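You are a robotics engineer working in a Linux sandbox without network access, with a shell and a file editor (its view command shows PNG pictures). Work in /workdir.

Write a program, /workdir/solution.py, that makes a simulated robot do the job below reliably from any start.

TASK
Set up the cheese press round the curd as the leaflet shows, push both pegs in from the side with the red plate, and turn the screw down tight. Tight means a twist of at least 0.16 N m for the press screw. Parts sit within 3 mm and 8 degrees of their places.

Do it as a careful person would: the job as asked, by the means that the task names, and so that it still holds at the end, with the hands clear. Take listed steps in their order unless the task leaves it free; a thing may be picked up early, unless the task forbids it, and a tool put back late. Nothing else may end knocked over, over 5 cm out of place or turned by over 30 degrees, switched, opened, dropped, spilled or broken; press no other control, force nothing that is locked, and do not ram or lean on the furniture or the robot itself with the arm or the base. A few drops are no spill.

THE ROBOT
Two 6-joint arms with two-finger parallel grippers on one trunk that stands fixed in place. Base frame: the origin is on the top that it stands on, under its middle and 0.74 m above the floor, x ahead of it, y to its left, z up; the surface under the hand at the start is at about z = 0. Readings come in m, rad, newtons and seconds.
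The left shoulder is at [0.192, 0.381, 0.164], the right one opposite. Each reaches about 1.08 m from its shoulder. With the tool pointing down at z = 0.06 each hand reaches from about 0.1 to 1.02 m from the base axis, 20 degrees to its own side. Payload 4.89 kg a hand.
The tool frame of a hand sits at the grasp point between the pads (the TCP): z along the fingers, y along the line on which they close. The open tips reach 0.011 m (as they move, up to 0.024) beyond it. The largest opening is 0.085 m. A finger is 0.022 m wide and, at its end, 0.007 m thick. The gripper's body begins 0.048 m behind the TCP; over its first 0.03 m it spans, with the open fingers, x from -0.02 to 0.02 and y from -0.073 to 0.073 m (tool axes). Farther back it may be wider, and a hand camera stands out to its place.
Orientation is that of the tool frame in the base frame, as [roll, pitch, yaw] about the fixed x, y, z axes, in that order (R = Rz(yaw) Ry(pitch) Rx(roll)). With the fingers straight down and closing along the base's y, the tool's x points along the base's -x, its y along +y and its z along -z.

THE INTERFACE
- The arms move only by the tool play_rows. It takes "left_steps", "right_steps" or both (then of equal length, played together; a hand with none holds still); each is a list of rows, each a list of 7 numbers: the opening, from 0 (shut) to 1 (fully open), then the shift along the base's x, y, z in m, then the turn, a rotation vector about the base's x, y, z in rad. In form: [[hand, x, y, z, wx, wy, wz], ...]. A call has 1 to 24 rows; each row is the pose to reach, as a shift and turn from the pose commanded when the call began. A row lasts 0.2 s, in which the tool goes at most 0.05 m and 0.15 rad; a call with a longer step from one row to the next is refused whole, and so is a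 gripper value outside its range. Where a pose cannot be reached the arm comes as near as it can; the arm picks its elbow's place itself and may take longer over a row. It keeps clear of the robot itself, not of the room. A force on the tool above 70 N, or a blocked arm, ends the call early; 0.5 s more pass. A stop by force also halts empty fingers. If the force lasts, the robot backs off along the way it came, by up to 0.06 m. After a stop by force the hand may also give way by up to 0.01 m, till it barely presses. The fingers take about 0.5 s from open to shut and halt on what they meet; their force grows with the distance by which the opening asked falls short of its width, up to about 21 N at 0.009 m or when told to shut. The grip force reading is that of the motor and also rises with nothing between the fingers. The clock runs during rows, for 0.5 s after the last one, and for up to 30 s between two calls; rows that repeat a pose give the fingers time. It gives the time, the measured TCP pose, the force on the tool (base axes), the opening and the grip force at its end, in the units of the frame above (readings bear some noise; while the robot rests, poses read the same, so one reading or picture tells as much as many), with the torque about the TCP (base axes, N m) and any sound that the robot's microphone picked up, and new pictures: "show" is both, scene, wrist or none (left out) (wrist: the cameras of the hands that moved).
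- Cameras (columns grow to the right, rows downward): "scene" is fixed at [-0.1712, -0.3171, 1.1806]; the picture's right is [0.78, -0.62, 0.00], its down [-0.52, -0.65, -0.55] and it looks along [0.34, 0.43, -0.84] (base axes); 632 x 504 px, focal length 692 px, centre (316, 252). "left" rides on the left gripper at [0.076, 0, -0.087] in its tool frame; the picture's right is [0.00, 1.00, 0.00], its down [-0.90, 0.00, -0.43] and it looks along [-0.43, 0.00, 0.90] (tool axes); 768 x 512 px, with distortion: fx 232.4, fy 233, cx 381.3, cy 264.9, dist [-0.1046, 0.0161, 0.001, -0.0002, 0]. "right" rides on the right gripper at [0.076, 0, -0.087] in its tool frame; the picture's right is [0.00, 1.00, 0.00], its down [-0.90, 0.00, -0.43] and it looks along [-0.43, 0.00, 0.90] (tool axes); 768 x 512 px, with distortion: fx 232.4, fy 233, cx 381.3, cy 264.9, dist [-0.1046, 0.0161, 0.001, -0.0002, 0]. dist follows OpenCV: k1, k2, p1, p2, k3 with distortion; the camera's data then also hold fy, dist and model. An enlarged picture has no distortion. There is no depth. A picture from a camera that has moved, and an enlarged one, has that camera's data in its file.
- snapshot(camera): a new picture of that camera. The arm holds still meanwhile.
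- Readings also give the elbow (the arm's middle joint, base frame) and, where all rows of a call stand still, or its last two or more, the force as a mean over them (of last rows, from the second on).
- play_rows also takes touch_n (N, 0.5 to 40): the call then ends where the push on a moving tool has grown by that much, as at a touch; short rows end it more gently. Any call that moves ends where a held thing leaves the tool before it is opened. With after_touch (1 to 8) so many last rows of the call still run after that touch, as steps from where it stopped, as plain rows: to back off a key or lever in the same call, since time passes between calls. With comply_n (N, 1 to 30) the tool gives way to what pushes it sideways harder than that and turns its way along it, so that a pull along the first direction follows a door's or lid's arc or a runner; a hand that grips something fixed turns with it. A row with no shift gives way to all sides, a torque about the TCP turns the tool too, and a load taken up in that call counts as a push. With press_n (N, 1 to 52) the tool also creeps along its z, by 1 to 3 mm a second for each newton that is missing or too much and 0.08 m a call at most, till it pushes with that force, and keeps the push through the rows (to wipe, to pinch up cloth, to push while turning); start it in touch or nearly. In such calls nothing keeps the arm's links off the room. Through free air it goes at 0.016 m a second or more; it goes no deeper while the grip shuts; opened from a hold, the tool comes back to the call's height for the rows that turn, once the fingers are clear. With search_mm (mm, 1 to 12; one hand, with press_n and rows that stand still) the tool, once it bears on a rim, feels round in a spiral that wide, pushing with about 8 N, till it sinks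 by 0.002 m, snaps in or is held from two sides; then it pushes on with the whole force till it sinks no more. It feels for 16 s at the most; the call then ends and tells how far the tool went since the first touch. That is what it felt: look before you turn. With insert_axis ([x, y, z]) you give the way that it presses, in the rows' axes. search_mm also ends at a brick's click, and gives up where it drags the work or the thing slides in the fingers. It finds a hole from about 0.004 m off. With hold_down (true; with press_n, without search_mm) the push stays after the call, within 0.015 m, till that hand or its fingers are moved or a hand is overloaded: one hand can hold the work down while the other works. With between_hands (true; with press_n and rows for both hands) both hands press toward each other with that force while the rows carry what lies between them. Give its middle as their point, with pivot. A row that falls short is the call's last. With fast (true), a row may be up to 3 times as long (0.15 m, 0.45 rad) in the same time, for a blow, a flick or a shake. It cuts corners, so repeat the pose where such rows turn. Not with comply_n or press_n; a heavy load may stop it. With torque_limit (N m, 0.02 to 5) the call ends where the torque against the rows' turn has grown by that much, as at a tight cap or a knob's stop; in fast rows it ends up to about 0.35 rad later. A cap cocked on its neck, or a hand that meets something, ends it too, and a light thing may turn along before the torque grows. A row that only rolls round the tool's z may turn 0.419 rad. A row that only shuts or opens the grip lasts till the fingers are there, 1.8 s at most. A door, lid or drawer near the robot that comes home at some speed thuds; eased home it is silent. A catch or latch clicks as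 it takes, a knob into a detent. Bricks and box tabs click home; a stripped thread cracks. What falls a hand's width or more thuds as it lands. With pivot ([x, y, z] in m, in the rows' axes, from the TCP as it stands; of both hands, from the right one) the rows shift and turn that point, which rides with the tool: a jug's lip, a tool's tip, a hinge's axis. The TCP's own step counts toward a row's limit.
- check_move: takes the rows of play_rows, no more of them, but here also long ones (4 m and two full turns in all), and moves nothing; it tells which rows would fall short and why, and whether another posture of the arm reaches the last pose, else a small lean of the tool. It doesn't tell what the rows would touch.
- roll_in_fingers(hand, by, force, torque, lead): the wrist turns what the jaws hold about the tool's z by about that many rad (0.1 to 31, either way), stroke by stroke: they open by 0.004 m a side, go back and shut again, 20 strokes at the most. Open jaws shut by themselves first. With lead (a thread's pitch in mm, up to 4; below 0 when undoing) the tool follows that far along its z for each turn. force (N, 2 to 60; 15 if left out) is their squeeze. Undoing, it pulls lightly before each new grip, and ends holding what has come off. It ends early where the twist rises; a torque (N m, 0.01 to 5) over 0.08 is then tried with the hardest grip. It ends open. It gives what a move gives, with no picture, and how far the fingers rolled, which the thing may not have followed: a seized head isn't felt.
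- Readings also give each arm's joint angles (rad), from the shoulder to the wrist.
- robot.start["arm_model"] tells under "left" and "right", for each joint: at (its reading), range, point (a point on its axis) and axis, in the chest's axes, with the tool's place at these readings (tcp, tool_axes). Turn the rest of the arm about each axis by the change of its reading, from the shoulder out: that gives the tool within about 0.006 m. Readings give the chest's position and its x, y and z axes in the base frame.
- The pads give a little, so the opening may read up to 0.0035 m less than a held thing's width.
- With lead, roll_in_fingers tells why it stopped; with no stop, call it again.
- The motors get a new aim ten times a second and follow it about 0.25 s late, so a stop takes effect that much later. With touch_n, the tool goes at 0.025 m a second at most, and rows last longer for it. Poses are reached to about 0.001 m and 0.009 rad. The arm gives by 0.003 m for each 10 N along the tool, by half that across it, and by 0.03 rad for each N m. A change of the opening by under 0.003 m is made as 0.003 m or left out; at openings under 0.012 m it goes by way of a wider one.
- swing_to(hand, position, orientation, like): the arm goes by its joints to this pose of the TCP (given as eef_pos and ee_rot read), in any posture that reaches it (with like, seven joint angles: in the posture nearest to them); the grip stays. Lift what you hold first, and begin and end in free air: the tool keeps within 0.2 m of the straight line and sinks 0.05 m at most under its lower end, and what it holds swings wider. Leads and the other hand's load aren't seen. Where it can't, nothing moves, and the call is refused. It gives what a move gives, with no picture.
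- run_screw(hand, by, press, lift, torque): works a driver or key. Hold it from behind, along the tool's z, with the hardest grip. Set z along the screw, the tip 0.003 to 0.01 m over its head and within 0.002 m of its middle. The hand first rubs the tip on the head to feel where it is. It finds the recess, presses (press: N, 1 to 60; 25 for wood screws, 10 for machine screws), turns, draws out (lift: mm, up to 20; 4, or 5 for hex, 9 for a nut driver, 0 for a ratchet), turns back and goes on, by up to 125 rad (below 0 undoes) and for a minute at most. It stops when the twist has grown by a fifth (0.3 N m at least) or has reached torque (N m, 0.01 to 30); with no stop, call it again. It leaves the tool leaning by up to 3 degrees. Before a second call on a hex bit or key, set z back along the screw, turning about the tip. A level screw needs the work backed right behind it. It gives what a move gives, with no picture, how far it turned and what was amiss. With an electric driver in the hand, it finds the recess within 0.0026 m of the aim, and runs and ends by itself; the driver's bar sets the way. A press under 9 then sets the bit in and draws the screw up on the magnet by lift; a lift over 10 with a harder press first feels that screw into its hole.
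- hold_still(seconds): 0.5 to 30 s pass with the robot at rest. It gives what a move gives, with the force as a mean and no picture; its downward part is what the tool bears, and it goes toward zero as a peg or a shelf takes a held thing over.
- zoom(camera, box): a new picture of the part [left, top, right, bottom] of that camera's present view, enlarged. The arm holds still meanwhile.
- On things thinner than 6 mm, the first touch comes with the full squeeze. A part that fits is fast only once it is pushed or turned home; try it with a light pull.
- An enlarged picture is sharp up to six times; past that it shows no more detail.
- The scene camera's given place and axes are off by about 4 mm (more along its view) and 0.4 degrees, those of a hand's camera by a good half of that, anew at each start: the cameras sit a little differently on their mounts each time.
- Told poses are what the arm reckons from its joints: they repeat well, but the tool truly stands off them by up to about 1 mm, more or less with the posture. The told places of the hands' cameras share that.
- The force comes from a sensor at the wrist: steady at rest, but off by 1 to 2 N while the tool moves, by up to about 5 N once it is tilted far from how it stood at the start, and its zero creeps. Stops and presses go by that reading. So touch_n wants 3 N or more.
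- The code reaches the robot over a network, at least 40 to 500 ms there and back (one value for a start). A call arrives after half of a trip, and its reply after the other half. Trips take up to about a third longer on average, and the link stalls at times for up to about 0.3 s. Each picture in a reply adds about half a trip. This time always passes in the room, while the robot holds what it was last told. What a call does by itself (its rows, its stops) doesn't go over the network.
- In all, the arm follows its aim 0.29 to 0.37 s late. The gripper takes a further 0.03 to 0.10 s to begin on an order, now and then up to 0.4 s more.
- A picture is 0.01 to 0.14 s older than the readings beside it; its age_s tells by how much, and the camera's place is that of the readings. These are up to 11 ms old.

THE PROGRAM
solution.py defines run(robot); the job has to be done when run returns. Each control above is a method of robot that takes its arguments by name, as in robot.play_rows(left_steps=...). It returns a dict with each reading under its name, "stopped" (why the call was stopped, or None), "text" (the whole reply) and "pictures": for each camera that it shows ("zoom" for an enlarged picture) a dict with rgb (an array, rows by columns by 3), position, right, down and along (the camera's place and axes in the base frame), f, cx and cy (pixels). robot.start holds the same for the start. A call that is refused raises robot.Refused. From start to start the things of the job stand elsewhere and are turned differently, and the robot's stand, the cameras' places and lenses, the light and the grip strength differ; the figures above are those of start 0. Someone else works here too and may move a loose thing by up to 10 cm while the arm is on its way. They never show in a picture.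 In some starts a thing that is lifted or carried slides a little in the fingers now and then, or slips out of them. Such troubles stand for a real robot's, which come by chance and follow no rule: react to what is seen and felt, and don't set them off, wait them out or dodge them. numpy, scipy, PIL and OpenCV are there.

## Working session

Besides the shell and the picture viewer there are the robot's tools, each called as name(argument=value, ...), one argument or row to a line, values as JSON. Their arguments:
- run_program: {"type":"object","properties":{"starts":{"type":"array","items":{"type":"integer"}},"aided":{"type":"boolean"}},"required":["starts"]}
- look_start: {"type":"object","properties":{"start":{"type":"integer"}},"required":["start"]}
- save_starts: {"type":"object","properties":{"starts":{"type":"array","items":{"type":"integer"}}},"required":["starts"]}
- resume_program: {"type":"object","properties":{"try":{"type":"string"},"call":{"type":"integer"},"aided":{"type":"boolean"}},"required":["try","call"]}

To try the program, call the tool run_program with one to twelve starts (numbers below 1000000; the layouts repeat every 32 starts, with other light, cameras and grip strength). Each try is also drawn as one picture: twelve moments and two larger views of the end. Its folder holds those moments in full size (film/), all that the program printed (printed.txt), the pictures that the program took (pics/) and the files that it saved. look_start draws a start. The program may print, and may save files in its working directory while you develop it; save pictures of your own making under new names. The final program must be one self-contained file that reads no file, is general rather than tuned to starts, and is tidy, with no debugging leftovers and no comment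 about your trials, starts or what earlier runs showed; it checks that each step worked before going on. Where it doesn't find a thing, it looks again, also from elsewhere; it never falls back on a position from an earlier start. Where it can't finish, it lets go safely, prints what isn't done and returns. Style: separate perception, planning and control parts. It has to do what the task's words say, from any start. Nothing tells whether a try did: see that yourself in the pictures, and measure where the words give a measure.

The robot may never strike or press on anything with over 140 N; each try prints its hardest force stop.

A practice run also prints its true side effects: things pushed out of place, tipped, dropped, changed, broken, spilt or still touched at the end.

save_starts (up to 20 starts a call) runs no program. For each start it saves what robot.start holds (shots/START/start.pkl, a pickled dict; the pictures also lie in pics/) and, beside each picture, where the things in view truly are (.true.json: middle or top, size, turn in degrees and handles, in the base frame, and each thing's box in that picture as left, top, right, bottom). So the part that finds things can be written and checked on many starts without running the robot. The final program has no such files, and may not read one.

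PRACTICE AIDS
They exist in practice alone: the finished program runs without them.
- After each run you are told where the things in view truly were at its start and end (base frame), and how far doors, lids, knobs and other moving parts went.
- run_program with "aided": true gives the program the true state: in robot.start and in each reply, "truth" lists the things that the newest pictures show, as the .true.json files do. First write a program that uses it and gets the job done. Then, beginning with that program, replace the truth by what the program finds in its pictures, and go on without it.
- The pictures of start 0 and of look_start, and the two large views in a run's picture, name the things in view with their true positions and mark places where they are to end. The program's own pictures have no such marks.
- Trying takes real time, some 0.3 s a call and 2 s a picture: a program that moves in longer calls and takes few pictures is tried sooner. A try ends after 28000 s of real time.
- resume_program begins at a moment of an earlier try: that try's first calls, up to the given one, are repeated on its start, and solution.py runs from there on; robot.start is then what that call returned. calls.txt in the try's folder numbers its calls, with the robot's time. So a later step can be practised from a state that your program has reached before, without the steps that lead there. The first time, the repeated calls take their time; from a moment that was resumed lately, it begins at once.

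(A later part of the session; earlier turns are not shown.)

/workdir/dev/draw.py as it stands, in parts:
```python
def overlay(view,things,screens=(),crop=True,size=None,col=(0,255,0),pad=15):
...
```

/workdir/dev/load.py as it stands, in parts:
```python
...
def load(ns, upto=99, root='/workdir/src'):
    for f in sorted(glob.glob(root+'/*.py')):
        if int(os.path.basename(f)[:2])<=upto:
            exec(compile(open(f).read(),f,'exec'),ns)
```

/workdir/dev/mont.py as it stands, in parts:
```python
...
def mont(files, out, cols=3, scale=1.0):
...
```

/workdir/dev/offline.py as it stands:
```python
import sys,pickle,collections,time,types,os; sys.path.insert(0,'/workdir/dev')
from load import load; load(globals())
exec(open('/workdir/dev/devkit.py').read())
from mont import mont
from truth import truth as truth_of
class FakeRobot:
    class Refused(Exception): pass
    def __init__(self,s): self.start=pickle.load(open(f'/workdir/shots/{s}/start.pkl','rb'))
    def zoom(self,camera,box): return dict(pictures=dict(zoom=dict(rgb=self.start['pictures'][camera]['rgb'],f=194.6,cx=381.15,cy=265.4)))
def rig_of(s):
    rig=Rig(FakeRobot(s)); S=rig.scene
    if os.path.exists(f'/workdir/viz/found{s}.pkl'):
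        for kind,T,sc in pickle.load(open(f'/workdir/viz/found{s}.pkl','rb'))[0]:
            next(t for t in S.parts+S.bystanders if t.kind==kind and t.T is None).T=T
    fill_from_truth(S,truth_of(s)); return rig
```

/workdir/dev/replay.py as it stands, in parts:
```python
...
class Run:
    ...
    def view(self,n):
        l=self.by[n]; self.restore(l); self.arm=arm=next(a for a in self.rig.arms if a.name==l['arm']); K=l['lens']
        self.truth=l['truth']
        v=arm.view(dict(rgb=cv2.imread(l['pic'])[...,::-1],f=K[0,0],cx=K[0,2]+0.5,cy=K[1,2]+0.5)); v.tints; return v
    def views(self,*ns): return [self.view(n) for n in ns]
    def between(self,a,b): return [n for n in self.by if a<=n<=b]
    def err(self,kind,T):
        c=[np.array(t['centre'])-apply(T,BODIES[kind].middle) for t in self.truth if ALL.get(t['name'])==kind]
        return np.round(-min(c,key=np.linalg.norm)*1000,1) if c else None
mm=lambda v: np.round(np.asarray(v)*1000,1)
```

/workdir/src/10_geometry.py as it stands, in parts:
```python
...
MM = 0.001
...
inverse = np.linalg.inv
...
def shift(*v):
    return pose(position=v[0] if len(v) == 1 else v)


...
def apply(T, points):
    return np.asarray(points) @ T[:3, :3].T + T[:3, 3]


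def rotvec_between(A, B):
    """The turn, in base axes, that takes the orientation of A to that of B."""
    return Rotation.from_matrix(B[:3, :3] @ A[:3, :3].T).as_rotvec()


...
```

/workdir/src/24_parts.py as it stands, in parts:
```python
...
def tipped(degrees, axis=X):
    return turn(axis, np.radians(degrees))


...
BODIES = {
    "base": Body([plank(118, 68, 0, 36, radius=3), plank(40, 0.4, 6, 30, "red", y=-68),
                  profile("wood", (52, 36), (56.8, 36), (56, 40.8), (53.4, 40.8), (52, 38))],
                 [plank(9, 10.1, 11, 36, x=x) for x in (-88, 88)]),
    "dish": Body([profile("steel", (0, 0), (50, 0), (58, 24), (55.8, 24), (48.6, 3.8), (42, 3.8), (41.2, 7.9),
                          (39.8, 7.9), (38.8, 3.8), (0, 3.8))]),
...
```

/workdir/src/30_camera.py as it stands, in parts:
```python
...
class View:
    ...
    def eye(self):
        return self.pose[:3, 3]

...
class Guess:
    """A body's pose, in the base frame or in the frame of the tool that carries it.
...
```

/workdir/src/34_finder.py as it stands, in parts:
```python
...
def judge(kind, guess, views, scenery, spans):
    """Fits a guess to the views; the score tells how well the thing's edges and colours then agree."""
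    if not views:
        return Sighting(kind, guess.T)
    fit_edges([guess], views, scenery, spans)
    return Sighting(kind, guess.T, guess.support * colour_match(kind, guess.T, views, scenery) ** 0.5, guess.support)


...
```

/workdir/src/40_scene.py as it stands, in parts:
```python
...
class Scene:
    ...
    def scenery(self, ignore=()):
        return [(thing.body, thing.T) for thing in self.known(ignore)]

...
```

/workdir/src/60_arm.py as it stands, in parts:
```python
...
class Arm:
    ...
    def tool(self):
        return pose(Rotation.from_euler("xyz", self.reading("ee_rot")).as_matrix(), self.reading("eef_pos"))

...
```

```bash
cd /workdir && cat dev/replay.py && cat src/24_parts.py | sed -n 1,133p
```

```text
# load a spied run: R=Run('024_start7'); R.at(n) -> (rig, view) for the look made at call n
exec(open('/workdir/dev/offline.py').read())
import glob, json
class Run:
    def __init__(self,name):
        self.dir='/workdir/runs/'+name; self.looks=[]
        with open(self.dir+'/looks.pkl','rb') as f:
            while True:
                try: self.looks.append(pickle.load(f))
                except EOFError: break
        pics=sorted(glob.glob(self.dir+'/pics/*_zoom.png'),key=lambda p:int(os.path.basename(p).split('_')[0]))[2*(int(name[:3])<29):]
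        for l,p in zip(self.looks,pics): l['pic']=p
        self.by={l['n']:l for l in self.looks}
        s=int(name.split('start')[1].split('_')[0]); self.rig=Rig(FakeRobot(s if s<20 else 0)); self.cks=sorted(glob.glob(self.dir+'/ck*.pkl'))
    def restore(self,ck):
        rig=self.rig; S=rig.scene; things=S.parts+S.bystanders; S.left_edge=ck['edge']; rig.state.update(ck['state'])
        for t,v in zip(things,ck['things']): t.T,t.held,t.fitted,t.side=v
        for a,c in zip(rig.arms,ck['arms']):
            a.camera.correction=c['corr']; a.camera.calibrated=c.get('cal',True); a.aim=c['aim']; a.opening=c['opening']; a.camera.samples=[np.tile(c['table'],(5,1))]
            a.load=c['load'] and Load(things[c['load'][0]],c['load'][1])
        if ck.get('heights') is not None: S.set_clutter(ck["heights"], [])
        return rig
    def ck(self,n): return self.restore(pickle.load(open(f'{self.dir}/ck{n:04d}.pkl','rb')))
    def view(self,n):
        l=self.by[n]; self.restore(l); self.arm=arm=next(a for a in self.rig.arms if a.name==l['arm']); K=l['lens']
        self.truth=l['truth']
        v=arm.view(dict(rgb=cv2.imread(l['pic'])[...,::-1],f=K[0,0],cx=K[0,2]+0.5,cy=K[1,2]+0.5)); v.tints; return v
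    def views(self,*ns): return [self.view(n) for n in ns]
    def between(self,a,b): return [n for n in self.by if a<=n<=b]
    def err(self,kind,T):
        c=[np.array(t['centre'])-apply(T,BODIES[kind].middle) for t in self.truth if ALL.get(t['name'])==kind]
        return np.round(-min(c,key=np.linalg.norm)*1000,1) if c else None
mm=lambda v: np.round(np.asarray(v)*1000,1)
# ======================================================================================
# The kit: each part's shape in millimetres, with z up as it stands in the finished press
# ======================================================================================


def profile(colour, *vertices, **options):
    return Lathe([tuple(MM * v for v in vertex) for vertex in vertices], colour, **options)


def plank(half_x, half_y, low, high, colour="wood", x=0.0, y=0.0, radius=0.0, bevel=None, place=None):
    return Block(MM * np.array([x - half_x, y - half_y, low]), MM * np.array([x + half_x, y + half_y, high]),
                 colour, MM * radius, bevel and tuple(MM * v for v in bevel), place)


def tipped(degrees, axis=X):
    return turn(axis, np.radians(degrees))


BASE_TOP, POST_SPAN = 0.036, 0.088
POST_FOOT, POST_SHOULDER, POST_HOLE = 0.024, 0.143, 0.171
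BEAM_SIDE, PEG_SHAFT, PEG_LENGTH = 0.018, 0.0452, 0.0612
SCREW_KNOB, SCREW_PITCH = 0.08, 1.75 * MM
CURD_WIDTH = 0.056

# The drainer's floor mirrors the lamps, so it is given no colour.
BODIES = {
    "base": Body([plank(118, 68, 0, 36, radius=3), plank(40, 0.4, 6, 30, "red", y=-68),
                  profile("wood", (52, 36), (56.8, 36), (56, 40.8), (53.4, 40.8), (52, 38))],
                 [plank(9, 10.1, 11, 36, x=x) for x in (-88, 88)]),
    "dish": Body([profile("steel", (0, 0), (50, 0), (58, 24), (55.8, 24), (48.6, 3.8), (42, 3.8), (41.2, 7.9),
                          (39.8, 7.9), (38.8, 3.8), (0, 3.8))]),
    "drainer": Body([profile("blue", (34.1, 0), (38, 0), (38, 18), (35.3, 18), (34.1, 16), (34.1, 5)),
                     profile(None, (0, 0), (36, 0), (36, 5), (0, 5))]),
    "curd": Body([profile("cream", (0, 0), (28, 0, 3.9), (28, 36, 3.9), (0, 36))]),
    "hoop": Body([profile("white", (29.8, 0), (33.4, 0), (33.4, 51.8, 0.8), (29.8, 51.8))]),
    "follower": Body([profile("blue", (0, 0), (29.4, 0), (29.4, 10), (11, 10), (11, 30.5), (9.6, 33), (0, 33))]),
    "block": Body([profile("brown", (0, 11.7), (11.5, 11.7), (12, 0), (20, 0), (19.7, 24, 2.5), (0, 24)),
                   profile("brass", (0, 24), (11, 24), (11, 25.6), (0, 25.6))]),
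    "post": Body([plank(14, 15, 24, 143, radius=2), plank(8.7, 9.8, 0, 24), plank(9, 10, 143, 191, bevel=(1.9, 2.4))],
                 [profile(None, (0, -10), (4.1, -10), (4.1, 10), (0, 10), place=shift(POST_HOLE * Z) @ tipped(90))]),
    "beam": Body([plank(112, 18, 0, 23.5, radius=2),
                  profile("brass", (6.4, 23.5), (14, 23.5), (14, 28.2), (7.8, 28.2), (6.4, 26.2))],
                 [plank(9.3, 10.3, 0, 23.5, x=x) for x in (-88, 88)]
                 + [profile(None, (0, -1), (6.3, -1), (6.3, 30), (0, 30))]),
    "peg": Body([profile("red", (0, 0), (2.35, 0), (3.82, 4.5), (3.82, 45.2), (7.82, 45.2), (7.82, 58.4, 1), (6.6, 61.2),
                         (0, 61.2))], spacing=1.5 * MM),
    "screw": Body([profile("steel", (0, 0), (4.85, 0), (4.85, 2.4), (5.6, 3.3), (5.6, 60.5), (0, 60.5), roughness=1.8),
                   profile("black", (0, 60.5), (9.7, 60.5), (9.7, 68.5), (20, 71.9), (0, 71.9)),
                   Star(25.55 * MM, 71.9 * MM, 88.1 * MM, 4 * MM, 6, 2.15 * MM, "black")], spacing=2 * MM),
    "leaflet": Body([plank(210, 152, -1, 0, "paper", y=152, place=shift(-0.0965 * Y) @ tipped(60.6)),
                     plank(210, 73, 0, 80, None, y=23), plank(210, 42, 80, 160, None, y=38),
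                     plank(210, 12, 160, 230, None, y=47)], spacing=10 * MM),
    "holder": Body([plank(88, 32, 0, 34, "brown", radius=2)], spacing=5 * MM),
    "rest": Body([plank(34, 30, 0, 5, "brown"), plank(34, 14, 5, 14, "brown", y=10)]),
    "saucer": Body([profile("green", (0, 0), (44, 0), (45.5, 8), (0, 8))]),
}

KIT = ("base", "dish", "drainer", "curd", "hoop", "follower", "block", "post", "post", "beam", "peg", "peg", "screw")
BYSTANDERS = ("leaflet", "leaflet", "holder", "rest", "saucer")

# How many equal turns about z leave a thing the same; the others are round.
FOLDS = {"base": 1, "post": 2, "beam": 2, "leaflet": 1, "holder": 2, "rest": 1}
REVERSIBLE = ("curd", "hoop")

# The ways in which a thing can rest besides upright.
TOPPLED = {"curd": [tipped(90)], "hoop": [tipped(90)], "block": [tipped(90), tipped(180)],
           "follower": [tipped(132), tipped(180)], "post": [tipped(90), tipped(90, Y)], "beam": [tipped(90)],
           "peg": [tipped(83.7), tipped(180)], "screw": [tipped(75.3), tipped(180)]}


@lru_cache(None)
def skin_of(kind):
    """Points on a thing's outside, with their normals and colours."""
    body = BODIES[kind]
    return body.skin(np.clip(body.radius / 14, 2 * MM, 20 * MM))


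def lowest_point(kind, T):
    body = BODIES[kind]
    ridges = body.ridges
    return (apply(T, ridges.point)[:, 2] - ridges.radius).min()


def set_down(kind, R, floor=0.0):
    """The pose of a thing so turned, with its middle over the origin and its lowest point on a floor."""
    T = R @ shift(-BODIES[kind].middle)
    return shift((floor - lowest_point(kind, T)) * Z) @ T


@lru_cache(None)
def rests_of(kind):
    """The poses in which a thing rests on the bare table."""
    return [set_down(kind, R) for R in [np.eye(4)] + TOPPLED.get(kind, [])]


@lru_cache(None)
def perches_of(kind):
    """Poses, roughly, in which a thing that has fallen may lie on other things or lean against them."""
    if kind not in KIT[1:]:
        return []
    turns = [np.eye(4)] + TOPPLED.get(kind, [])
    slopes = [tipped(slope, Y if kind == "beam" else X) @ R for slope in (-50, -32, -15, 15, 32, 50) for R in turns[:3]]
    return ([set_down(kind, R, floor) for floor in (0.018, 0.038, 0.06, 0.085) for R in turns]
            + [set_down(kind, R, floor) for floor in (0.0, 0.036) for R in slopes])


def levelled(kind, T):
    """The pose nearest to T, about the same middle, in which a thing would rest on a level surface."""
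    up = T[2, :3]
    if kind in FOLDS:
        ups = np.vstack([np.eye(3), -np.eye(3)])
    else:
        heights = {sign * rest[2, 2] for rest in rests_of(kind) for sign in ((1, -1) if kind in REVERSIBLE else (1,))}
        ups = np.array([np.append(np.sqrt(1 - min(z * z, 1)) * unit(up[:2] + 1e-9), z) for z in heights])
    return T @ turn_about(BODIES[kind].middle, swing(ups[np.argmax(ups @ up)], up))


def leans(kind, T):
    """Whether a thing stands otherwise than it would on a level surface."""
    return not close_to(T, levelled(kind, T), np.inf, 0.05)


def symmetries(kind):
    """The turns that leave a thing the same."""
    count = FOLDS.get(kind, 24)
    turns = [turn(Z, 2 * np.pi * k / count) for k in range(count)]
    if kind in REVERSIBLE:
        turns += [T @ turn_about(BODIES[kind].middle, np.pi * X) for T in turns]
    return np.array(turns)


def corners_of(body, T):
    return apply(T, list(itertools.product(*zip(body.low, body.high))))
```

```bash
cd /workdir && cat src/30_camera.py; cat dev/draw.py | head -40
```

```text
# ======================================================================================
# Perception: pictures, and fitting the models' edges to them
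# ======================================================================================


# Ranges of warmth, greenness and brightness, as logarithms relative to the table's colour.
COLOURS = {"table": ((-0.14, 0.17), (-0.05, 0.05), (-1.0, 0.6)), "blue": ((-2, -0.14), (-0.12, 0.06), (-3, 1)),
           "green": ((-2, 0.1), (0.12, 1), (-2, 1)), "red": ((0.3, 3), (-1, -0.13), (-2, 1)),
           "wood": ((0.42, 1.3), (0.005, 0.17), (-1.0, 1)), "brass": ((0.35, 3), (0.0, 0.5), (-1.4, 1)),
           "brown": ((0.48, 1.4), (-0.12, -0.005), (-1.6, 0.1)), "cream": ((0.36, 0.72), (0.0, 0.09), (-0.6, 1)),
           "white": ((0.17, 0.5), (-0.04, 0.03), (-0.9, 1)), "paper": ((0.2, 0.7), (-0.04, 0.07), (-0.3, 1)),
           "steel": ((0.15, 0.62), (-0.045, 0.035), (-2, 1)), "black": ((-0.1, 0.58), (-0.08, 0.05), (-3, -0.55))}
COLOUR_SOFTNESS = (0.1, 0.025, 0.2)


def tints_of(rgb):
    r, g, b = np.moveaxis(np.log(np.asarray(rgb, np.float32) + 10), -1, 0)
    return np.stack([r - b, g - (r + b) / 2, (r + g + b) / 3], -1)


def likeness(tints, colour):
    """How well tints go with a colour, from 0 to 1."""
    (low, high), soft = np.float32(COLOURS[colour]).T, np.float32(COLOUR_SOFTNESS)
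    a, b, c = np.moveaxis(np.clip(np.minimum(tints - low, high - tints) / soft + 0.5, 0, 1), -1, 0)
    return a * b * c


class Camera:
    """A hand's camera: its lens, how it truly sits on its mount, and the tint in which it shows the table."""

    def __init__(self, picture):
        self.size = np.array(picture["rgb"].shape[1::-1])
        self.lens = np.array([[picture["f"], 0, picture["cx"]], [0, picture.get("fy", picture["f"]), picture["cy"]], [0, 0, 1]])
        self.distortion = np.array(picture.get("dist", np.zeros(5)), float)
        self.correction, self.calibrated = np.eye(4), False
        self.doubt = np.array([2.5 * MM] * 3 + [0.004] * 3)
        self.samples = []
        self.learn_table(picture["rgb"])

    def box_round(self, points):
        """The part of the plain picture to enlarge: round points in the mount's frame, or else all that is clear of the fingers."""
        low, high = self.size * [0.125, 0], self.size * [0.875, 0.75]
        if points is not None:
            points = np.maximum(apply(inverse(self.correction), points), [-np.inf, -np.inf, 0.01])
            pixels = cv2.projectPoints(points, np.zeros(3), np.zeros(3), self.lens, self.distortion)[0][:, 0]
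            low, high = np.clip([pixels.min(0), pixels.max(0)], 0, self.size)
        half = self.size * np.clip(((high - low) / self.size).max(), 1 / 6, 1) / 2
        middle = np.clip((low + high) / 2, half, self.size - half)
        return [int(round(v)) for v in (*(middle - half), *(middle + half))]

    def learn_table(self, rgb):
        tints = tints_of(rgb[::6, ::6]).reshape(-1, 3)
        self.samples.append(tints[(tints[:, 0] < -0.1) & (tints[:, 2] > 4.2)])

    def table_tint(self, tints):
        """The table's tint in one picture, whose exposure is its own."""
        table = np.median(np.vstack(self.samples), 0)
        tints = tints[::4, ::4].reshape(-1, 3)
        alike = (np.abs(tints - table) < (0.08, 0.03, 0.8)).all(1)
        return np.float32([*table[:2], np.percentile(tints[alike, 2], 60) if alike.mean() > 0.03 else table[2]])


class View:
    """One undistorted picture with its camera, the tools' poses and the robot's shapes at that moment."""

    def __init__(self, picture, camera, told, tools, screens):
        self.rgb = np.ascontiguousarray(picture["rgb"], np.uint8)
        self.camera, self.told, self.tools, self.screens = camera, told, tools, screens
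        self.lens = np.array([[picture["f"], 0, picture["cx"] - 0.5], [0, picture["f"], picture["cy"] - 0.5], [0, 0, 1]])
        self.size = np.array(self.rgb.shape[1::-1])

    @property
    def pose(self):
        return self.told @ self.camera.correction

    @property
    def eye(self):
        return self.pose[:3, 3]

    @cached_property
    def tints(self):
        tints = tints_of(cv2.GaussianBlur(self.rgb, (0, 0), 0.8))
        return tints - self.camera.table_tint(tints)

    @cached_property
    def unscreened(self):
        """A mask of the pixels that show no part of the robot."""
        columns, rows = np.meshgrid(*[np.arange(3.5, n, 8) for n in self.size])
        rays = unit(np.stack([columns, rows, 1 + 0 * rows], -1).reshape(-1, 3) @ (self.pose[:3, :3] @ np.linalg.inv(self.lens)).T)
        far = np.minimum(self.eye[2] / np.maximum(-rays[:, 2], 1e-3), 0.85)[:, None]
        robot = hidden(self.eye + far * rays, self.eye, self.screens) | hidden(self.eye + 0.16 * rays, self.eye, self.screens)
        robot = cv2.dilate(robot.reshape(rows.shape).astype(np.float32), np.ones((3, 3)))
        return 1 - cv2.resize(robot, tuple(self.size), interpolation=cv2.INTER_LINEAR).round()

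    def project(self, points):
        """Pixel positions of points; far outside the picture for those behind the camera."""
        p = apply(inverse(self.pose), points) @ self.lens.T
        return np.where(p[..., 2:] > 0.01, p[..., :2] / np.maximum(p[..., 2:], 0.01), -1e4)

    def shows(self, pixels, border=2):
        return np.all((pixels >= border) & (pixels <= self.size - 1 - border), -1)

    def colours_at(self, pixels, blur):
        """Colours at rows of pixel positions, in the picture smoothed by `blur` pixels."""
        low = np.maximum(pixels.min((0, 1)) - 3 * blur - 2, 0).astype(int)
        high = (pixels.max((0, 1)) + 3 * blur + 3).astype(int)
        part = cv2.GaussianBlur(self.rgb[low[1]:high[1], low[0]:high[0]].astype(np.float32), (0, 0), blur)
        return cv2.remap(part, (pixels - low).astype(np.float32), None, cv2.INTER_LINEAR, borderMode=cv2.BORDER_REPLICATE)


class Guess:
    """A body's pose, in the base frame or in the frame of the tool that carries it.

    `doubt` holds the spreads of its shift and turn along the axes of `pivot`."""

    def __init__(self, body, T, doubt, pivot=None, carrier=None):
        self.body, self.T, self.carrier = body, T, carrier
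        self.doubt = np.asarray(doubt, float)
        self.pivot = shift(apply(T, body.middle)) if pivot is None else pivot
        self.moved = np.zeros(6)
        self.support, self.seen = 0.0, 0.0

    def carried(self, view, T):
        return view.tools[self.carrier] @ T if self.carrier else T

    def move(self, step):
        self.T = self.pivot @ shift(step[:3]) @ turn(step[3:]) @ inverse(self.pivot) @ self.T
        self.pivot = self.pivot @ shift(step[:3])
        self.moved += step


Probes = namedtuple("Probes", "point slope weight scale offsets strength")


def probe_edges(view, body, T, screens, span):
    """Look for edges in the picture, up to `span` to each side of the body's visible outline."""
    outline = body.outline(apply(inverse(T), view.eye))
    point, tangent, normal = apply(T, outline.point), outline.tangent @ T[:3, :3].T, outline.normal @ T[:3, :3].T
    keep = view.shows(view.project(point), 4)
    keep[keep] = ~hidden(point[keep] + 0.3 * MM * normal[keep], view.eye, [(body, T)] + screens)
    if keep.sum() < 4:
        return None
    point, tangent, weight = point[keep], tangent[keep], outline.weight[keep]
    pixel = view.project(point)
    motion = np.stack([(view.project(point + 1e-5 * axis) - pixel) / 1e-5 for axis in np.eye(3)], -1)
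    along = np.einsum("nij,nj->ni", motion, tangent)
    across = unit(along)[:, ::-1] * [1, -1]
    slope = np.einsum("ni,nij->nj", across, motion)
    scale = np.linalg.norm(slope, axis=1)
    weight = weight * np.clip(np.linalg.norm(along, axis=1) / scale, 0, 1)

    reach = max(span * np.median(scale), 4.0)
    stride = max(reach / 24, 0.5)
    ticks = np.arange(-int(reach / stride) - 2, int(reach / stride) + 3) * stride
    rung = unit(along) * max(stride, min(0.4 * MM * np.median(scale), 2.5))
    ladders = np.vstack([(pixel + k * rung)[:, None] + ticks[:, None] * across[:, None] for k in (-1, 0, 1)])
    profile = np.log(view.colours_at(ladders, max(stride, 0.7)).reshape(3, len(pixel), -1, 3).mean(0) + 25)
    change = (profile[:, 2:] - profile[:, :-2]) / (2 * stride) * max(stride, 1.0)
    bright = change.mean(-1)
    contrast = np.sqrt(bright ** 2 + 3 * np.sum((change - bright[..., None]) ** 2, -1))
    before, here, after = contrast[:, :-2], contrast[:, 1:-1], contrast[:, 2:]
    peaks = np.where((here > before) & (here >= after), here, 0)
    best = np.argsort(-peaks, axis=1)[:, :6]
    before, here, after, peaks = (np.take_along_axis(a, best, 1) for a in (before, here, after, peaks))
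    offsets = ticks[2:-2][best] + stride * np.clip(0.5 * (after - before) / (2 * here - before - after + 1e-9), -1, 1)
    strength = peaks ** 2 / (peaks ** 2 + 0.025 ** 2) * np.sqrt(peaks / (peaks.max(1, keepdims=True) + 1e-9))
    return Probes(point, slope, weight, scale * outline.roughness[keep], offsets, strength)


def twist_slopes(probes, pivot):
    """How each probe's edge moves in the picture with a shift and turn along the pivot's axes."""
    lever = np.cross(probes.point - pivot[:3, 3], probes.slope)
    return np.hstack([probes.slope @ pivot[:3, :3], lever @ pivot[:3, :3]])


def fit_edges(guesses, views, scenery=(), spans=(6 * MM, 2.5 * MM, MM), cameras=()):
    """Move the guesses (and correct the given cameras) till their edges meet those in the views.

    Each guess is left with `support`, the share of its outline that was found."""
    doubt = np.concatenate([g.doubt for g in guesses] + [c.doubt for c in cameras])
    corrected = np.zeros(6 * len(cameras))
    for span in spans:
        found, rows, owner = [], [], []
        for view, (i, guess) in itertools.product(views, enumerate(guesses)):
            screens = [(g.body, g.carried(view, g.T)) for g in guesses if g is not guess] + list(scenery) + view.screens
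            probes = probe_edges(view, guess.body, guess.carried(view, guess.T), screens, span)
            if probes is not None:
                row = np.zeros((len(probes.point), len(doubt)))
                row[:, 6 * i:6 * i + 6] = twist_slopes(probes, guess.carried(view, guess.pivot))
                if view.camera in cameras:
                    column = 6 * (len(guesses) + cameras.index(view.camera))
                    row[:, column:column + 6] = -twist_slopes(probes, view.pose)
                found.append(probes)
                rows.append(row)
                owner += [i] * len(row)
        if not found:
            for guess in guesses:
                guess.support = guess.seen = 0.0
            return guesses
        probes, slopes, owner = join(found), np.vstack(rows), np.array(owner)
        moved = np.concatenate([g.moved for g in guesses] + [corrected])
        noise = np.hypot(0.4 * MM * probes.scale, 1.0)
        step = np.zeros(len(doubt))
        for width in np.geomspace(0.6 * span, 0.15 * span, 14):
            sigma = np.maximum(width * probes.scale, 0.9)
            share = probes.strength * np.exp(-0.5 * ((probes.offsets - (slopes @ step)[:, None]) / sigma[:, None]) ** 2)
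            total = share.sum(1)
            target = np.sum(share * probes.offsets, 1) / (total + 1e-12)
            weight = probes.weight * total / (total + 0.15) / (noise ** 2 + sigma ** 2)
            step = np.linalg.solve((slopes.T * weight) @ slopes + np.diag(doubt ** -2),
                                   slopes.T @ (weight * target) - moved * doubt ** -2)
        miss = np.abs(probes.offsets - (slopes @ step)[:, None]) / np.maximum(0.5 * MM * probes.scale, 1.2)[:, None]
        met = np.max(np.minimum(1.5 * probes.strength, 1) * np.exp(-0.5 * miss ** 4), 1)
        for i, guess in enumerate(guesses):
            guess.move(step[6 * i:6 * i + 6])
            weight = probes.weight[owner == i]
            guess.seen = weight.sum()
            guess.support = float(weight @ met[owner == i] / (guess.seen + 5))
        corrected += step[6 * len(guesses):]
        for camera, change in zip(cameras, step[6 * len(guesses):].reshape(-1, 6)):
            camera.correction = camera.correction @ shift(change[:3]) @ turn(change[3:])
    return guesses


def colour_votes(kind, T, view, scenery):
    """For the points of a thing's surface that a view should show: their colours, and how well the view agrees."""
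    points, normals, colours = skin_of(kind)
    points, normals = apply(T, points), normals @ T[:3, :3].T
    pixels = view.project(points)
    shown = view.shows(pixels) & (np.sum(normals * unit(view.eye - points), 1) > 0.25) & colours.astype(bool)
    shown[shown] = ~hidden(points[shown] + MM * normals[shown], view.eye, [(BODIES[kind], T)] + scenery + view.screens)
    columns, rows = np.round(pixels[shown]).astype(int).T
    tints, colours = view.tints[rows, columns], colours[shown]
    votes = np.zeros(len(colours))
    for colour in set(colours):
        votes[colours == colour] = likeness(tints[colours == colour], colour)
    return colours, votes


def colour_match(kind, T, views, scenery):
    """The share of a thing's surface that has the right colour in the views."""
    votes = np.concatenate([[]] + [colour_votes(kind, T, view, scenery)[1] for view in views])
    return votes.sum() / (len(votes) + 2)
def overlay(view,things,screens=(),crop=True,size=None,col=(0,255,0),pad=15):
    im=view.rgb[...,::-1].copy(); allp=[]
    for body,T in things:
        o=body.outline(apply(inverse(T),view.eye)); p=apply(T,o.point); n=o.normal@T[:3,:3].T
        k=~hidden(p+0.3*MM*n,view.eye,list(things)+list(screens)+view.screens)
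        allp.append((view.project(p[k]),o.weight[k]))
    uv=np.vstack([a for a,w in allp]); w=np.concatenate([w for a,w in allp]); ok=view.shows(uv,0); uv=uv[ok]; w=w[ok]
    lo=np.zeros(2,int); s=1
    if crop and len(uv):
        lo=np.maximum(uv.min(0)-pad,0).astype(int); hi=np.minimum(uv.max(0)+pad,view.size).astype(int)
        im=im[lo[1]:hi[1],lo[0]:hi[0]]
    if size:
        s=min(size[0]/im.shape[1],size[1]/im.shape[0]); im=cv2.resize(im,None,fx=s,fy=s,interpolation=cv2.INTER_CUBIC if s>1 else cv2.INTER_AREA)
    for (u,v),ww in zip((uv-lo+0.5)*s-0.5,w):
        if ww>0.1: cv2.circle(im,(int(round(u*16)),int(round(v*16))),14,col if ww>0.8 else (255,0,255),-1,cv2.LINE_AA,4)
    return im
```

```bash
cd /workdir && cat > /tmp/a.py <<'EOF'
exec(open('/workdir/dev/replay.py').read())
exec(open('/workdir/dev/draw.py').read())
R=Run('038_start40')
print(R.between(475,500))
print([t for t in R.by[495]['truth'] if 'screw' in t['name']])
ims=[]
vs=R.views(493,494,495)
arm=R.arm; S=R.rig.scene
Tbad=arm.tool@arm.load.T
R.view(486); first=R.arm.load.T
vs=R.views(493,494,495); arm=R.arm
Tgood=arm.tool@first
for name,T in (('first',Tgood),('cur',Tbad)):
    for d in (0,10,20,30,40,50):
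        pads=arm.tool@shift(0,0,0.01); doubt=np.array([2*MM,.5*MM,MM,.008,.04,.02])
        s=judge('screw',Guess(BODIES['screw'],T@tipped(d,Z),doubt,pads),vs,S.scenery(),(4*MM,2*MM,MM))
        print(name,d,round(s.score,3),round(s.support,3),R.err('screw',s.T), mm(apply(inverse(arm.tool),apply(s.T,[0,0,0]))-apply(inverse(arm.tool),apply(Tgood,[0,0,0]))), mm(apply(inverse(arm.tool),apply(s.T,[0,0,.08]))-apply(inverse(arm.tool),apply(Tgood,[0,0,.08]))))
        if d==0:
            ims+= [overlay(v,[(BODIES['screw'],s.T)],size=(620,460)) for v in (vs[0],vs[2])]
mont(ims,'/tmp/o.png',2,1)
EOF
python /tmp/a.py
```

```text
[477, 479, 480, 486, 489, 490, 491, 493, 494, 495]
[{'name': 'press screw', 'centre': [0.342, -0.071, 0.232], 'size': [0.052, 0.045, 0.088], 'yaw': 108.0, 'tilt': 6, 'foot_top_z': [0.185, 0.278]}]
first 0 0.797 0.878 [-0.4 -0.5 -0.1] [ 0.6 -0.8 -1.3] [0.1 0.  0.5]
first 10 0.773 0.857 [ 0.5 -0.2 -0.5] [ 0.5 -0.9  0.3] [0.3 0.2 1. ]
first 20 0.789 0.852 [ 1.4  0.2 -1.2] [ 0.3 -0.9  3.3] [1.1 0.3 0.6]
first 30 0.793 0.859 [ 1.9  0.3 -1.4] [ 0.2 -0.7  4.2] [1.2 0.1 1. ]
first 40 0.793 0.855 [ 1.4 -0.  -1.2] [ 0.3 -0.6  3.3] [ 1.1 -0.2  0.5]
first 50 0.773 0.85 [ 0.5 -0.3 -0.5] [ 0.5 -0.6  0.2] [ 0.2 -0.2  1.1]
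cur 0 0.855 0.895 [2.9 0.5 0.8] [-2.7 -0.7  5.9] [-0.8 -0.  -0.1]
cur 10 0.845 0.884 [4.7 1.2 1.2] [-3.7 -0.7  7.4] [-1.9  0.1  1.8]
cur 20 0.823 0.86 [5.  1.3 0.8] [-3.8 -0.8  8.7] [-1.4  0.3  1.4]
cur 30 0.842 0.879 [5.7 1.5 0.3] [-4.2 -0.6 11.2] [-0.6  0.1  0.9]
cur 40 0.822 0.861 [5.3 1.3 0.5] [-4.  -0.5 10.2] [-0.8 -0.2  0.9]
cur 50 0.839 0.879 [4.7 1.1 1.2] [-3.7 -0.6  7.7] [-1.8 -0.1  1.6]
```

View /tmp/o.png

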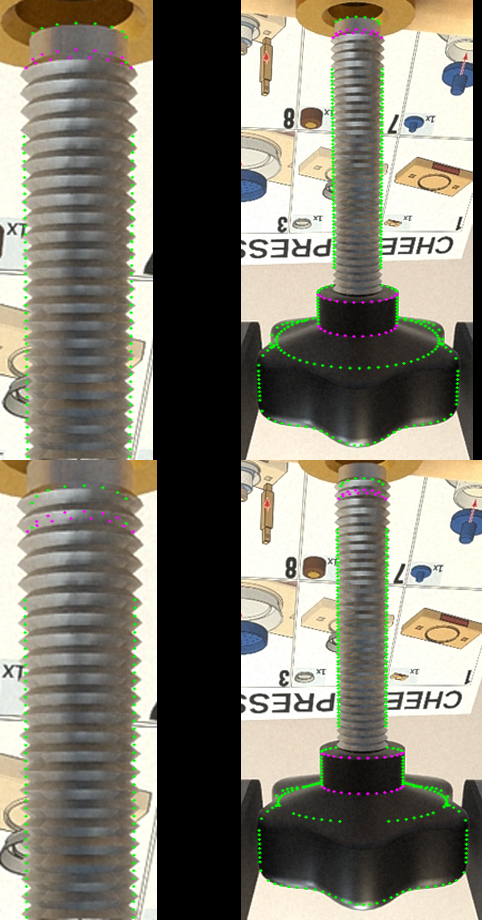

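```bash
cd /workdir && sed -n '/^class Star/,/^class Capsule/p' src/20_solids.py; sed -n '/^class Lathe/,/^class Star/p' src/20_solids.py | head -90; cat > /tmp/a.py <<'EOF'
exec(open('/workdir/dev/replay.py').read())
exec(open('/workdir/dev/draw.py').read())
R=Run('038_start40')
R.view(486); first=R.arm.load.T
vs=R.views(493,494,495); arm=R.arm; S=R.rig.scene
Tbad=arm.tool@arm.load.T; Tgood=arm.tool@first
ims=[]
for name,T in (('first',Tgood),('first30',Tgood@tipped(30,Z)),('cur',Tbad)):
    pads=arm.tool@shift(0,0,0.01); doubt=np.array([2*MM,.5*MM,MM,.008,.04,.02])
    s=judge('screw',Guess(BODIES['screw'],T,doubt,pads),vs,S.scenery(),(4*MM,2*MM,MM))
    print(name, np.degrees(rotvec_between(np.eye(4),inverse(Tgood)@s.T)))
    im=overlay(vs[2],[(BODIES['screw'],s.T)],size=(1200,1200)); ims.append(im[int(im.shape[0]*.58):])
ims.append(cv2.resize(vs[2].rgb[...,::-1],ims[0].shape[1::-1]))
mont([cv2.resize(i,ims[0].shape[1::-1]) for i in ims],'/tmp/o.png',2,1)
EOF
python /tmp/a.py
```

```text
class Star(Lathe):
    """A disc with rounded edges whose rim waves in and out by `wave`; it is solid out to the lobes' tips."""

    def __init__(self, radius, low, high, rounding, lobes, wave, colour):
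        super().__init__([(0, low), (radius, low, rounding), (radius, high, rounding), (0, high)], colour)
        self.lobes, self.wave = lobes, wave

    def inset(self, points):
        """How far the rim lies inside the circle of the tips, in the direction of points."""
        return self.wave * (1 - np.cos(self.lobes * np.arctan2(points[..., 1], points[..., 0])))

    def local_depth(self, points):
        return super().local_depth(points + self.inset(points)[..., None] * unit(points * [1, 1, 0]))

    def rim(self, angles):
        """Points of the rim at z = 0, and its outward normals there."""
        out = self.revolve((1, 0), angles)
        radius = (self.high[0] - self.inset(out))[:, None]
        return radius * out, unit(radius * out + self.wave * self.lobes * np.sin(self.lobes * angles)[:, None] * np.cross(Z, out))

    def ridges(self, spacing):
        r = super().ridges(spacing)
        rim, side = self.rim(np.arctan2(r.point[:, 1], r.point[:, 0]))
        normals = [np.where(np.abs(n[:, 2:]) > 0.5, n, side) for n in (r.normal1, r.normal2)]
        return Ridges(rim + r.point * Z - r.radius[:, None] * side, np.cross(Z, side), *normals, r.radius)

    def limbs(self, eye, spacing):
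        rim, side = self.rim(2 * np.pi * spread(360, 1))
        facing = np.sum(side * (eye - rim), 1) > 0
        low, high = self.low[2] + self.rounding.max(), self.high[2] - self.rounding.max()
        rise = (low + (high - low) * spread(high - low, spacing / 2))[:, None] * Z
        return [Outline(rim[i] + rise, Z + 0 * rise, side[i] + 0 * rise, *np.ones((2, len(rise))))
                for i in np.flatnonzero((facing != np.roll(facing, 1)) & (self.inset(rim) < self.wave))]


class Body:
    """Solids joined together, less the holes cut from them; solids without a colour are not looked for."""

    def __init__(self, solids, holes=(), spacing=3 * MM):
        self.solids, self.holes, self.spacing = list(solids), list(holes), spacing
        corners = np.vstack([s.corners() for s in self.solids])
        self.low, self.high = corners.min(0), corners.max(0)
        self.middle = (self.low + self.high) / 2
        self.radius = np.linalg.norm(self.high - self.middle)

    def depth(self, points, within=np.inf):
        """Signed distance of points; beyond `within` it is only a lower bound."""
        points = np.asarray(points)
        gap = np.maximum(np.abs(points - self.middle) - (self.high - self.middle), 0)
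        d = np.sqrt(np.einsum("...i,...i", gap, gap))
        near = d <= within
        if near.any():
            p = points[near]
            exact = np.min([s.depth(p) for s in self.solids], axis=0)
            for hole in self.holes:
                exact = np.maximum(exact, -hole.depth(p))
            d[near] = exact
        return d

    @cached_property
    def ridges(self):
        found = [s.ridges(self.spacing) for s in self.solids if s.colour]
        for hole in self.holes:
            rim = hole.ridges(self.spacing / 2)
            mouth = np.abs(np.min([s.depth(rim.point) for s in self.solids], axis=0)) < 0.2 * MM
            rim = Ridges(*[field[mouth] for field in rim])
            opens1 = (np.min([s.depth(rim.point + MM * rim.normal1) for s in self.solids], axis=0) > 0.5 * MM)[:, None]
            found.append(rim._replace(normal1=np.where(opens1, rim.normal1, -rim.normal1),
                                      normal2=np.where(opens1, -rim.normal2, rim.normal2)))
        return join(found)

    def outline(self, eye):
        """The edges that may show to an eye at this place, hidden or not."""
        r = self.ridges
        sight = unit(eye - r.point)
        facing1, facing2 = np.sum(r.normal1 * sight, 1) > 0, np.sum(r.normal2 * sight, 1) > 0
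        crest = unit(r.normal1 + r.normal2)
        across = unit(np.cross(r.tangent, sight))
        across *= np.sign(np.sum(across * crest, 1))[:, None]
        contour = facing1 != facing2
        normal = np.where(contour[:, None], across, crest)
        weight = np.where(contour, 1.0, np.where(r.radius > 0, 0.05, 0.6))
        keep = facing1 | facing2
        found = Outline((r.point + r.radius[:, None] * normal)[keep], r.tangent[keep], normal[keep], weight[keep],
                        np.ones(keep.sum()))
        return join([found] + [limb for s in self.solids for limb in s.limbs(eye, self.spacing)])

    def skin(self, spacing):
        """Points on the outside, with their normals and colours."""
        points, normals, colours = [], [], []
        for s in self.solids:
            p, n = s.skin(spacing)
            outside = (self.depth(p + 0.6 * MM * n) > 0.3 * MM) & (self.depth(p) < 1.2 * MM)
            points.append(p[outside])
            normals.append(n[outside])
            colours += [s.colour] * int(outside.sum())
        return np.vstack(points), np.vstack(normals), np.array(colours, object)


def hidden(points, eye, things):
    """Which points are screened from the eye by one of the (body, pose) things."""
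    reach = np.linalg.norm(eye - points, axis=1)
    sight = (eye - points) / reach[:, None]
    steps = np.concatenate([0.5 * MM * 1.15 ** np.arange(28), np.arange(0.025, 0.2, 0.004), np.arange(0.2, 0.7, 0.012)])
    slack = np.minimum(0.015 * steps, MM) - 0.1 * MM
    screened = np.zeros(len(points), bool)
    for body, T in things:
        to_middle = apply(T, body.middle) - points
        along = np.clip(np.sum(to_middle * sight, 1), 0, reach)
        rays = np.flatnonzero(~screened & (np.linalg.norm(to_middle - along[:, None] * sight, axis=1) < body.radius))
        ray, step = np.nonzero((np.abs(steps - along[rays, None]) < body.radius) & (steps < reach[rays, None] - 0.015))
        ray = rays[ray]
        samples = apply(inverse(T), points[ray] + steps[step, None] * sight[ray])
        screened[ray[body.depth(samples, MM) < slack[step]]] = True
    return screened
class Lathe(Solid):
    """A solid of revolution about z. Its profile is a counter-clockwise loop of (r, z[, rounding]).

    A `roughness` over 1 marks sides whose outline is less sharp than a plain one, as that of a thread."""

    def __init__(self, profile, colour=None, place=None, roughness=1.0):
        self.roughness = roughness
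        self.start = np.array([v[:2] for v in profile], float)
        self.rounding = np.array([v[2] if len(v) > 2 else 0.0 for v in profile])
        self.step = np.roll(self.start, -1, 0) - self.start
        self.normal = unit(self.step[:, ::-1] * [1, -1])
        self.faces = np.flatnonzero(2 * self.start[:, 0] + self.step[:, 0] > 0)
        r = self.start[:, 0].max()
        super().__init__(colour, place, (-r, -r, self.start[:, 1].min()), (r, r, self.start[:, 1].max()))

    def rounded(self, i):
        """The centre of the rounding at a vertex, and the normals of the faces that meet there."""
        n1, n2 = self.normal[i - 1], self.normal[i]
        return self.start[i] - self.rounding[i] * (n1 + n2) / (1 + n1 @ n2), n1, n2

    @cached_property
    def section(self):
        """The profile with its roundings cut off, as rows of (r, z, step in r, step in z)."""
        points = []
        for i, radius in enumerate(self.rounding):
            centre, n1, n2 = self.rounded(i)
            points += [centre + radius * unit(n) for n in (n1, n1 + n2, n2)] if radius else [centre]
        rows = np.hstack([points, np.roll(points, -1, 0) - points])
        return rows[2 * rows[:, 0] + rows[:, 2] > 0]

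    def local_depth(self, points):
        r, z = np.hypot(points[..., 0], points[..., 1]), points[..., 2]
        nearest = np.full(r.shape, np.inf)
        inside = np.zeros(r.shape, bool)
        for r0, z0, dr, dz in self.section:
            pr, pz = r - r0, z - z0
            t = np.clip((pr * dr + pz * dz) / (dr * dr + dz * dz), 0, 1)
            nearest = np.minimum(nearest, (pr - t * dr) ** 2 + (pz - t * dz) ** 2)
            if dz:
                inside ^= ((pz < 0) != (pz < dz)) & (pr < pz * dr / dz)
        return np.where(inside, -1, 1) * np.sqrt(nearest)

    @staticmethod
    def revolve(rz, angles):
        rz = np.broadcast_to(rz, (len(angles), 2))
        return np.column_stack([rz[:, 0] * np.cos(angles), rz[:, 0] * np.sin(angles), rz[:, 1]])

    def ridges(self, spacing):
        found = []
        for i in np.flatnonzero(self.start[:, 0] > 0):
            centre, n1, n2 = self.rounded(i)
            a = 2 * np.pi * spread(2 * np.pi * self.start[i, 0], spacing, 16)
            found.append(Ridges(self.revolve(centre, a), self.revolve((1, 0), a + np.pi / 2), self.revolve(n1, a),
                                self.revolve(n2, a), np.full(len(a), self.rounding[i])))
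        return self.placed(join(found))

    def limbs(self, eye, spacing):
        eye = apply(self.unplace, eye)
        R = self.place[:3, :3].T
        found = []
        for i in self.faces:
            (r, z), (nr, nz), length = self.start[i], self.normal[i], np.linalg.norm(self.step[i])
            cosine = (nr * r - nz * (eye[2] - z)) / (nr * np.hypot(eye[0], eye[1]) + 1e-12)
            if nr > 0.3 and abs(cosine) < 0.95 and length > 3 * MM:
                rz = self.start[i] + (0.1 + 0.8 * spread(length, spacing / 2)[:, None]) * self.step[i]
                for sign in (-1, 1):
                    a = np.full(len(rz), np.arctan2(eye[1], eye[0]) + sign * np.arccos(cosine))
                    found.append(Outline(apply(self.place, self.revolve(rz, a)),
                                         self.revolve(unit(self.step[i]), a) @ R,
                                         self.revolve(self.normal[i], a) @ R, np.ones(len(a)), np.full(len(a), self.roughness)))
        return found

    def skin(self, spacing):
        points, normals = [], []
        for i in self.faces:
            for k, t in enumerate(spread(np.linalg.norm(self.step[i]), spacing, 1)):
                rz = self.start[i] + t * self.step[i]
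                a = 2 * np.pi * spread(2 * np.pi * rz[0], spacing, 6) + k + i
                points.append(self.revolve(rz, a))
                normals.append(self.revolve(self.normal[i], a))
        return apply(self.place, np.vstack(points)), np.vstack(normals) @ self.place[:3, :3].T


class Star(Lathe):
first [-0.83299207 -1.14330852  0.25814792]
first30 [ 2.47999015  0.08679396 30.12222183]
cur [ 4.76487798 -0.42332188 60.23773415]
```

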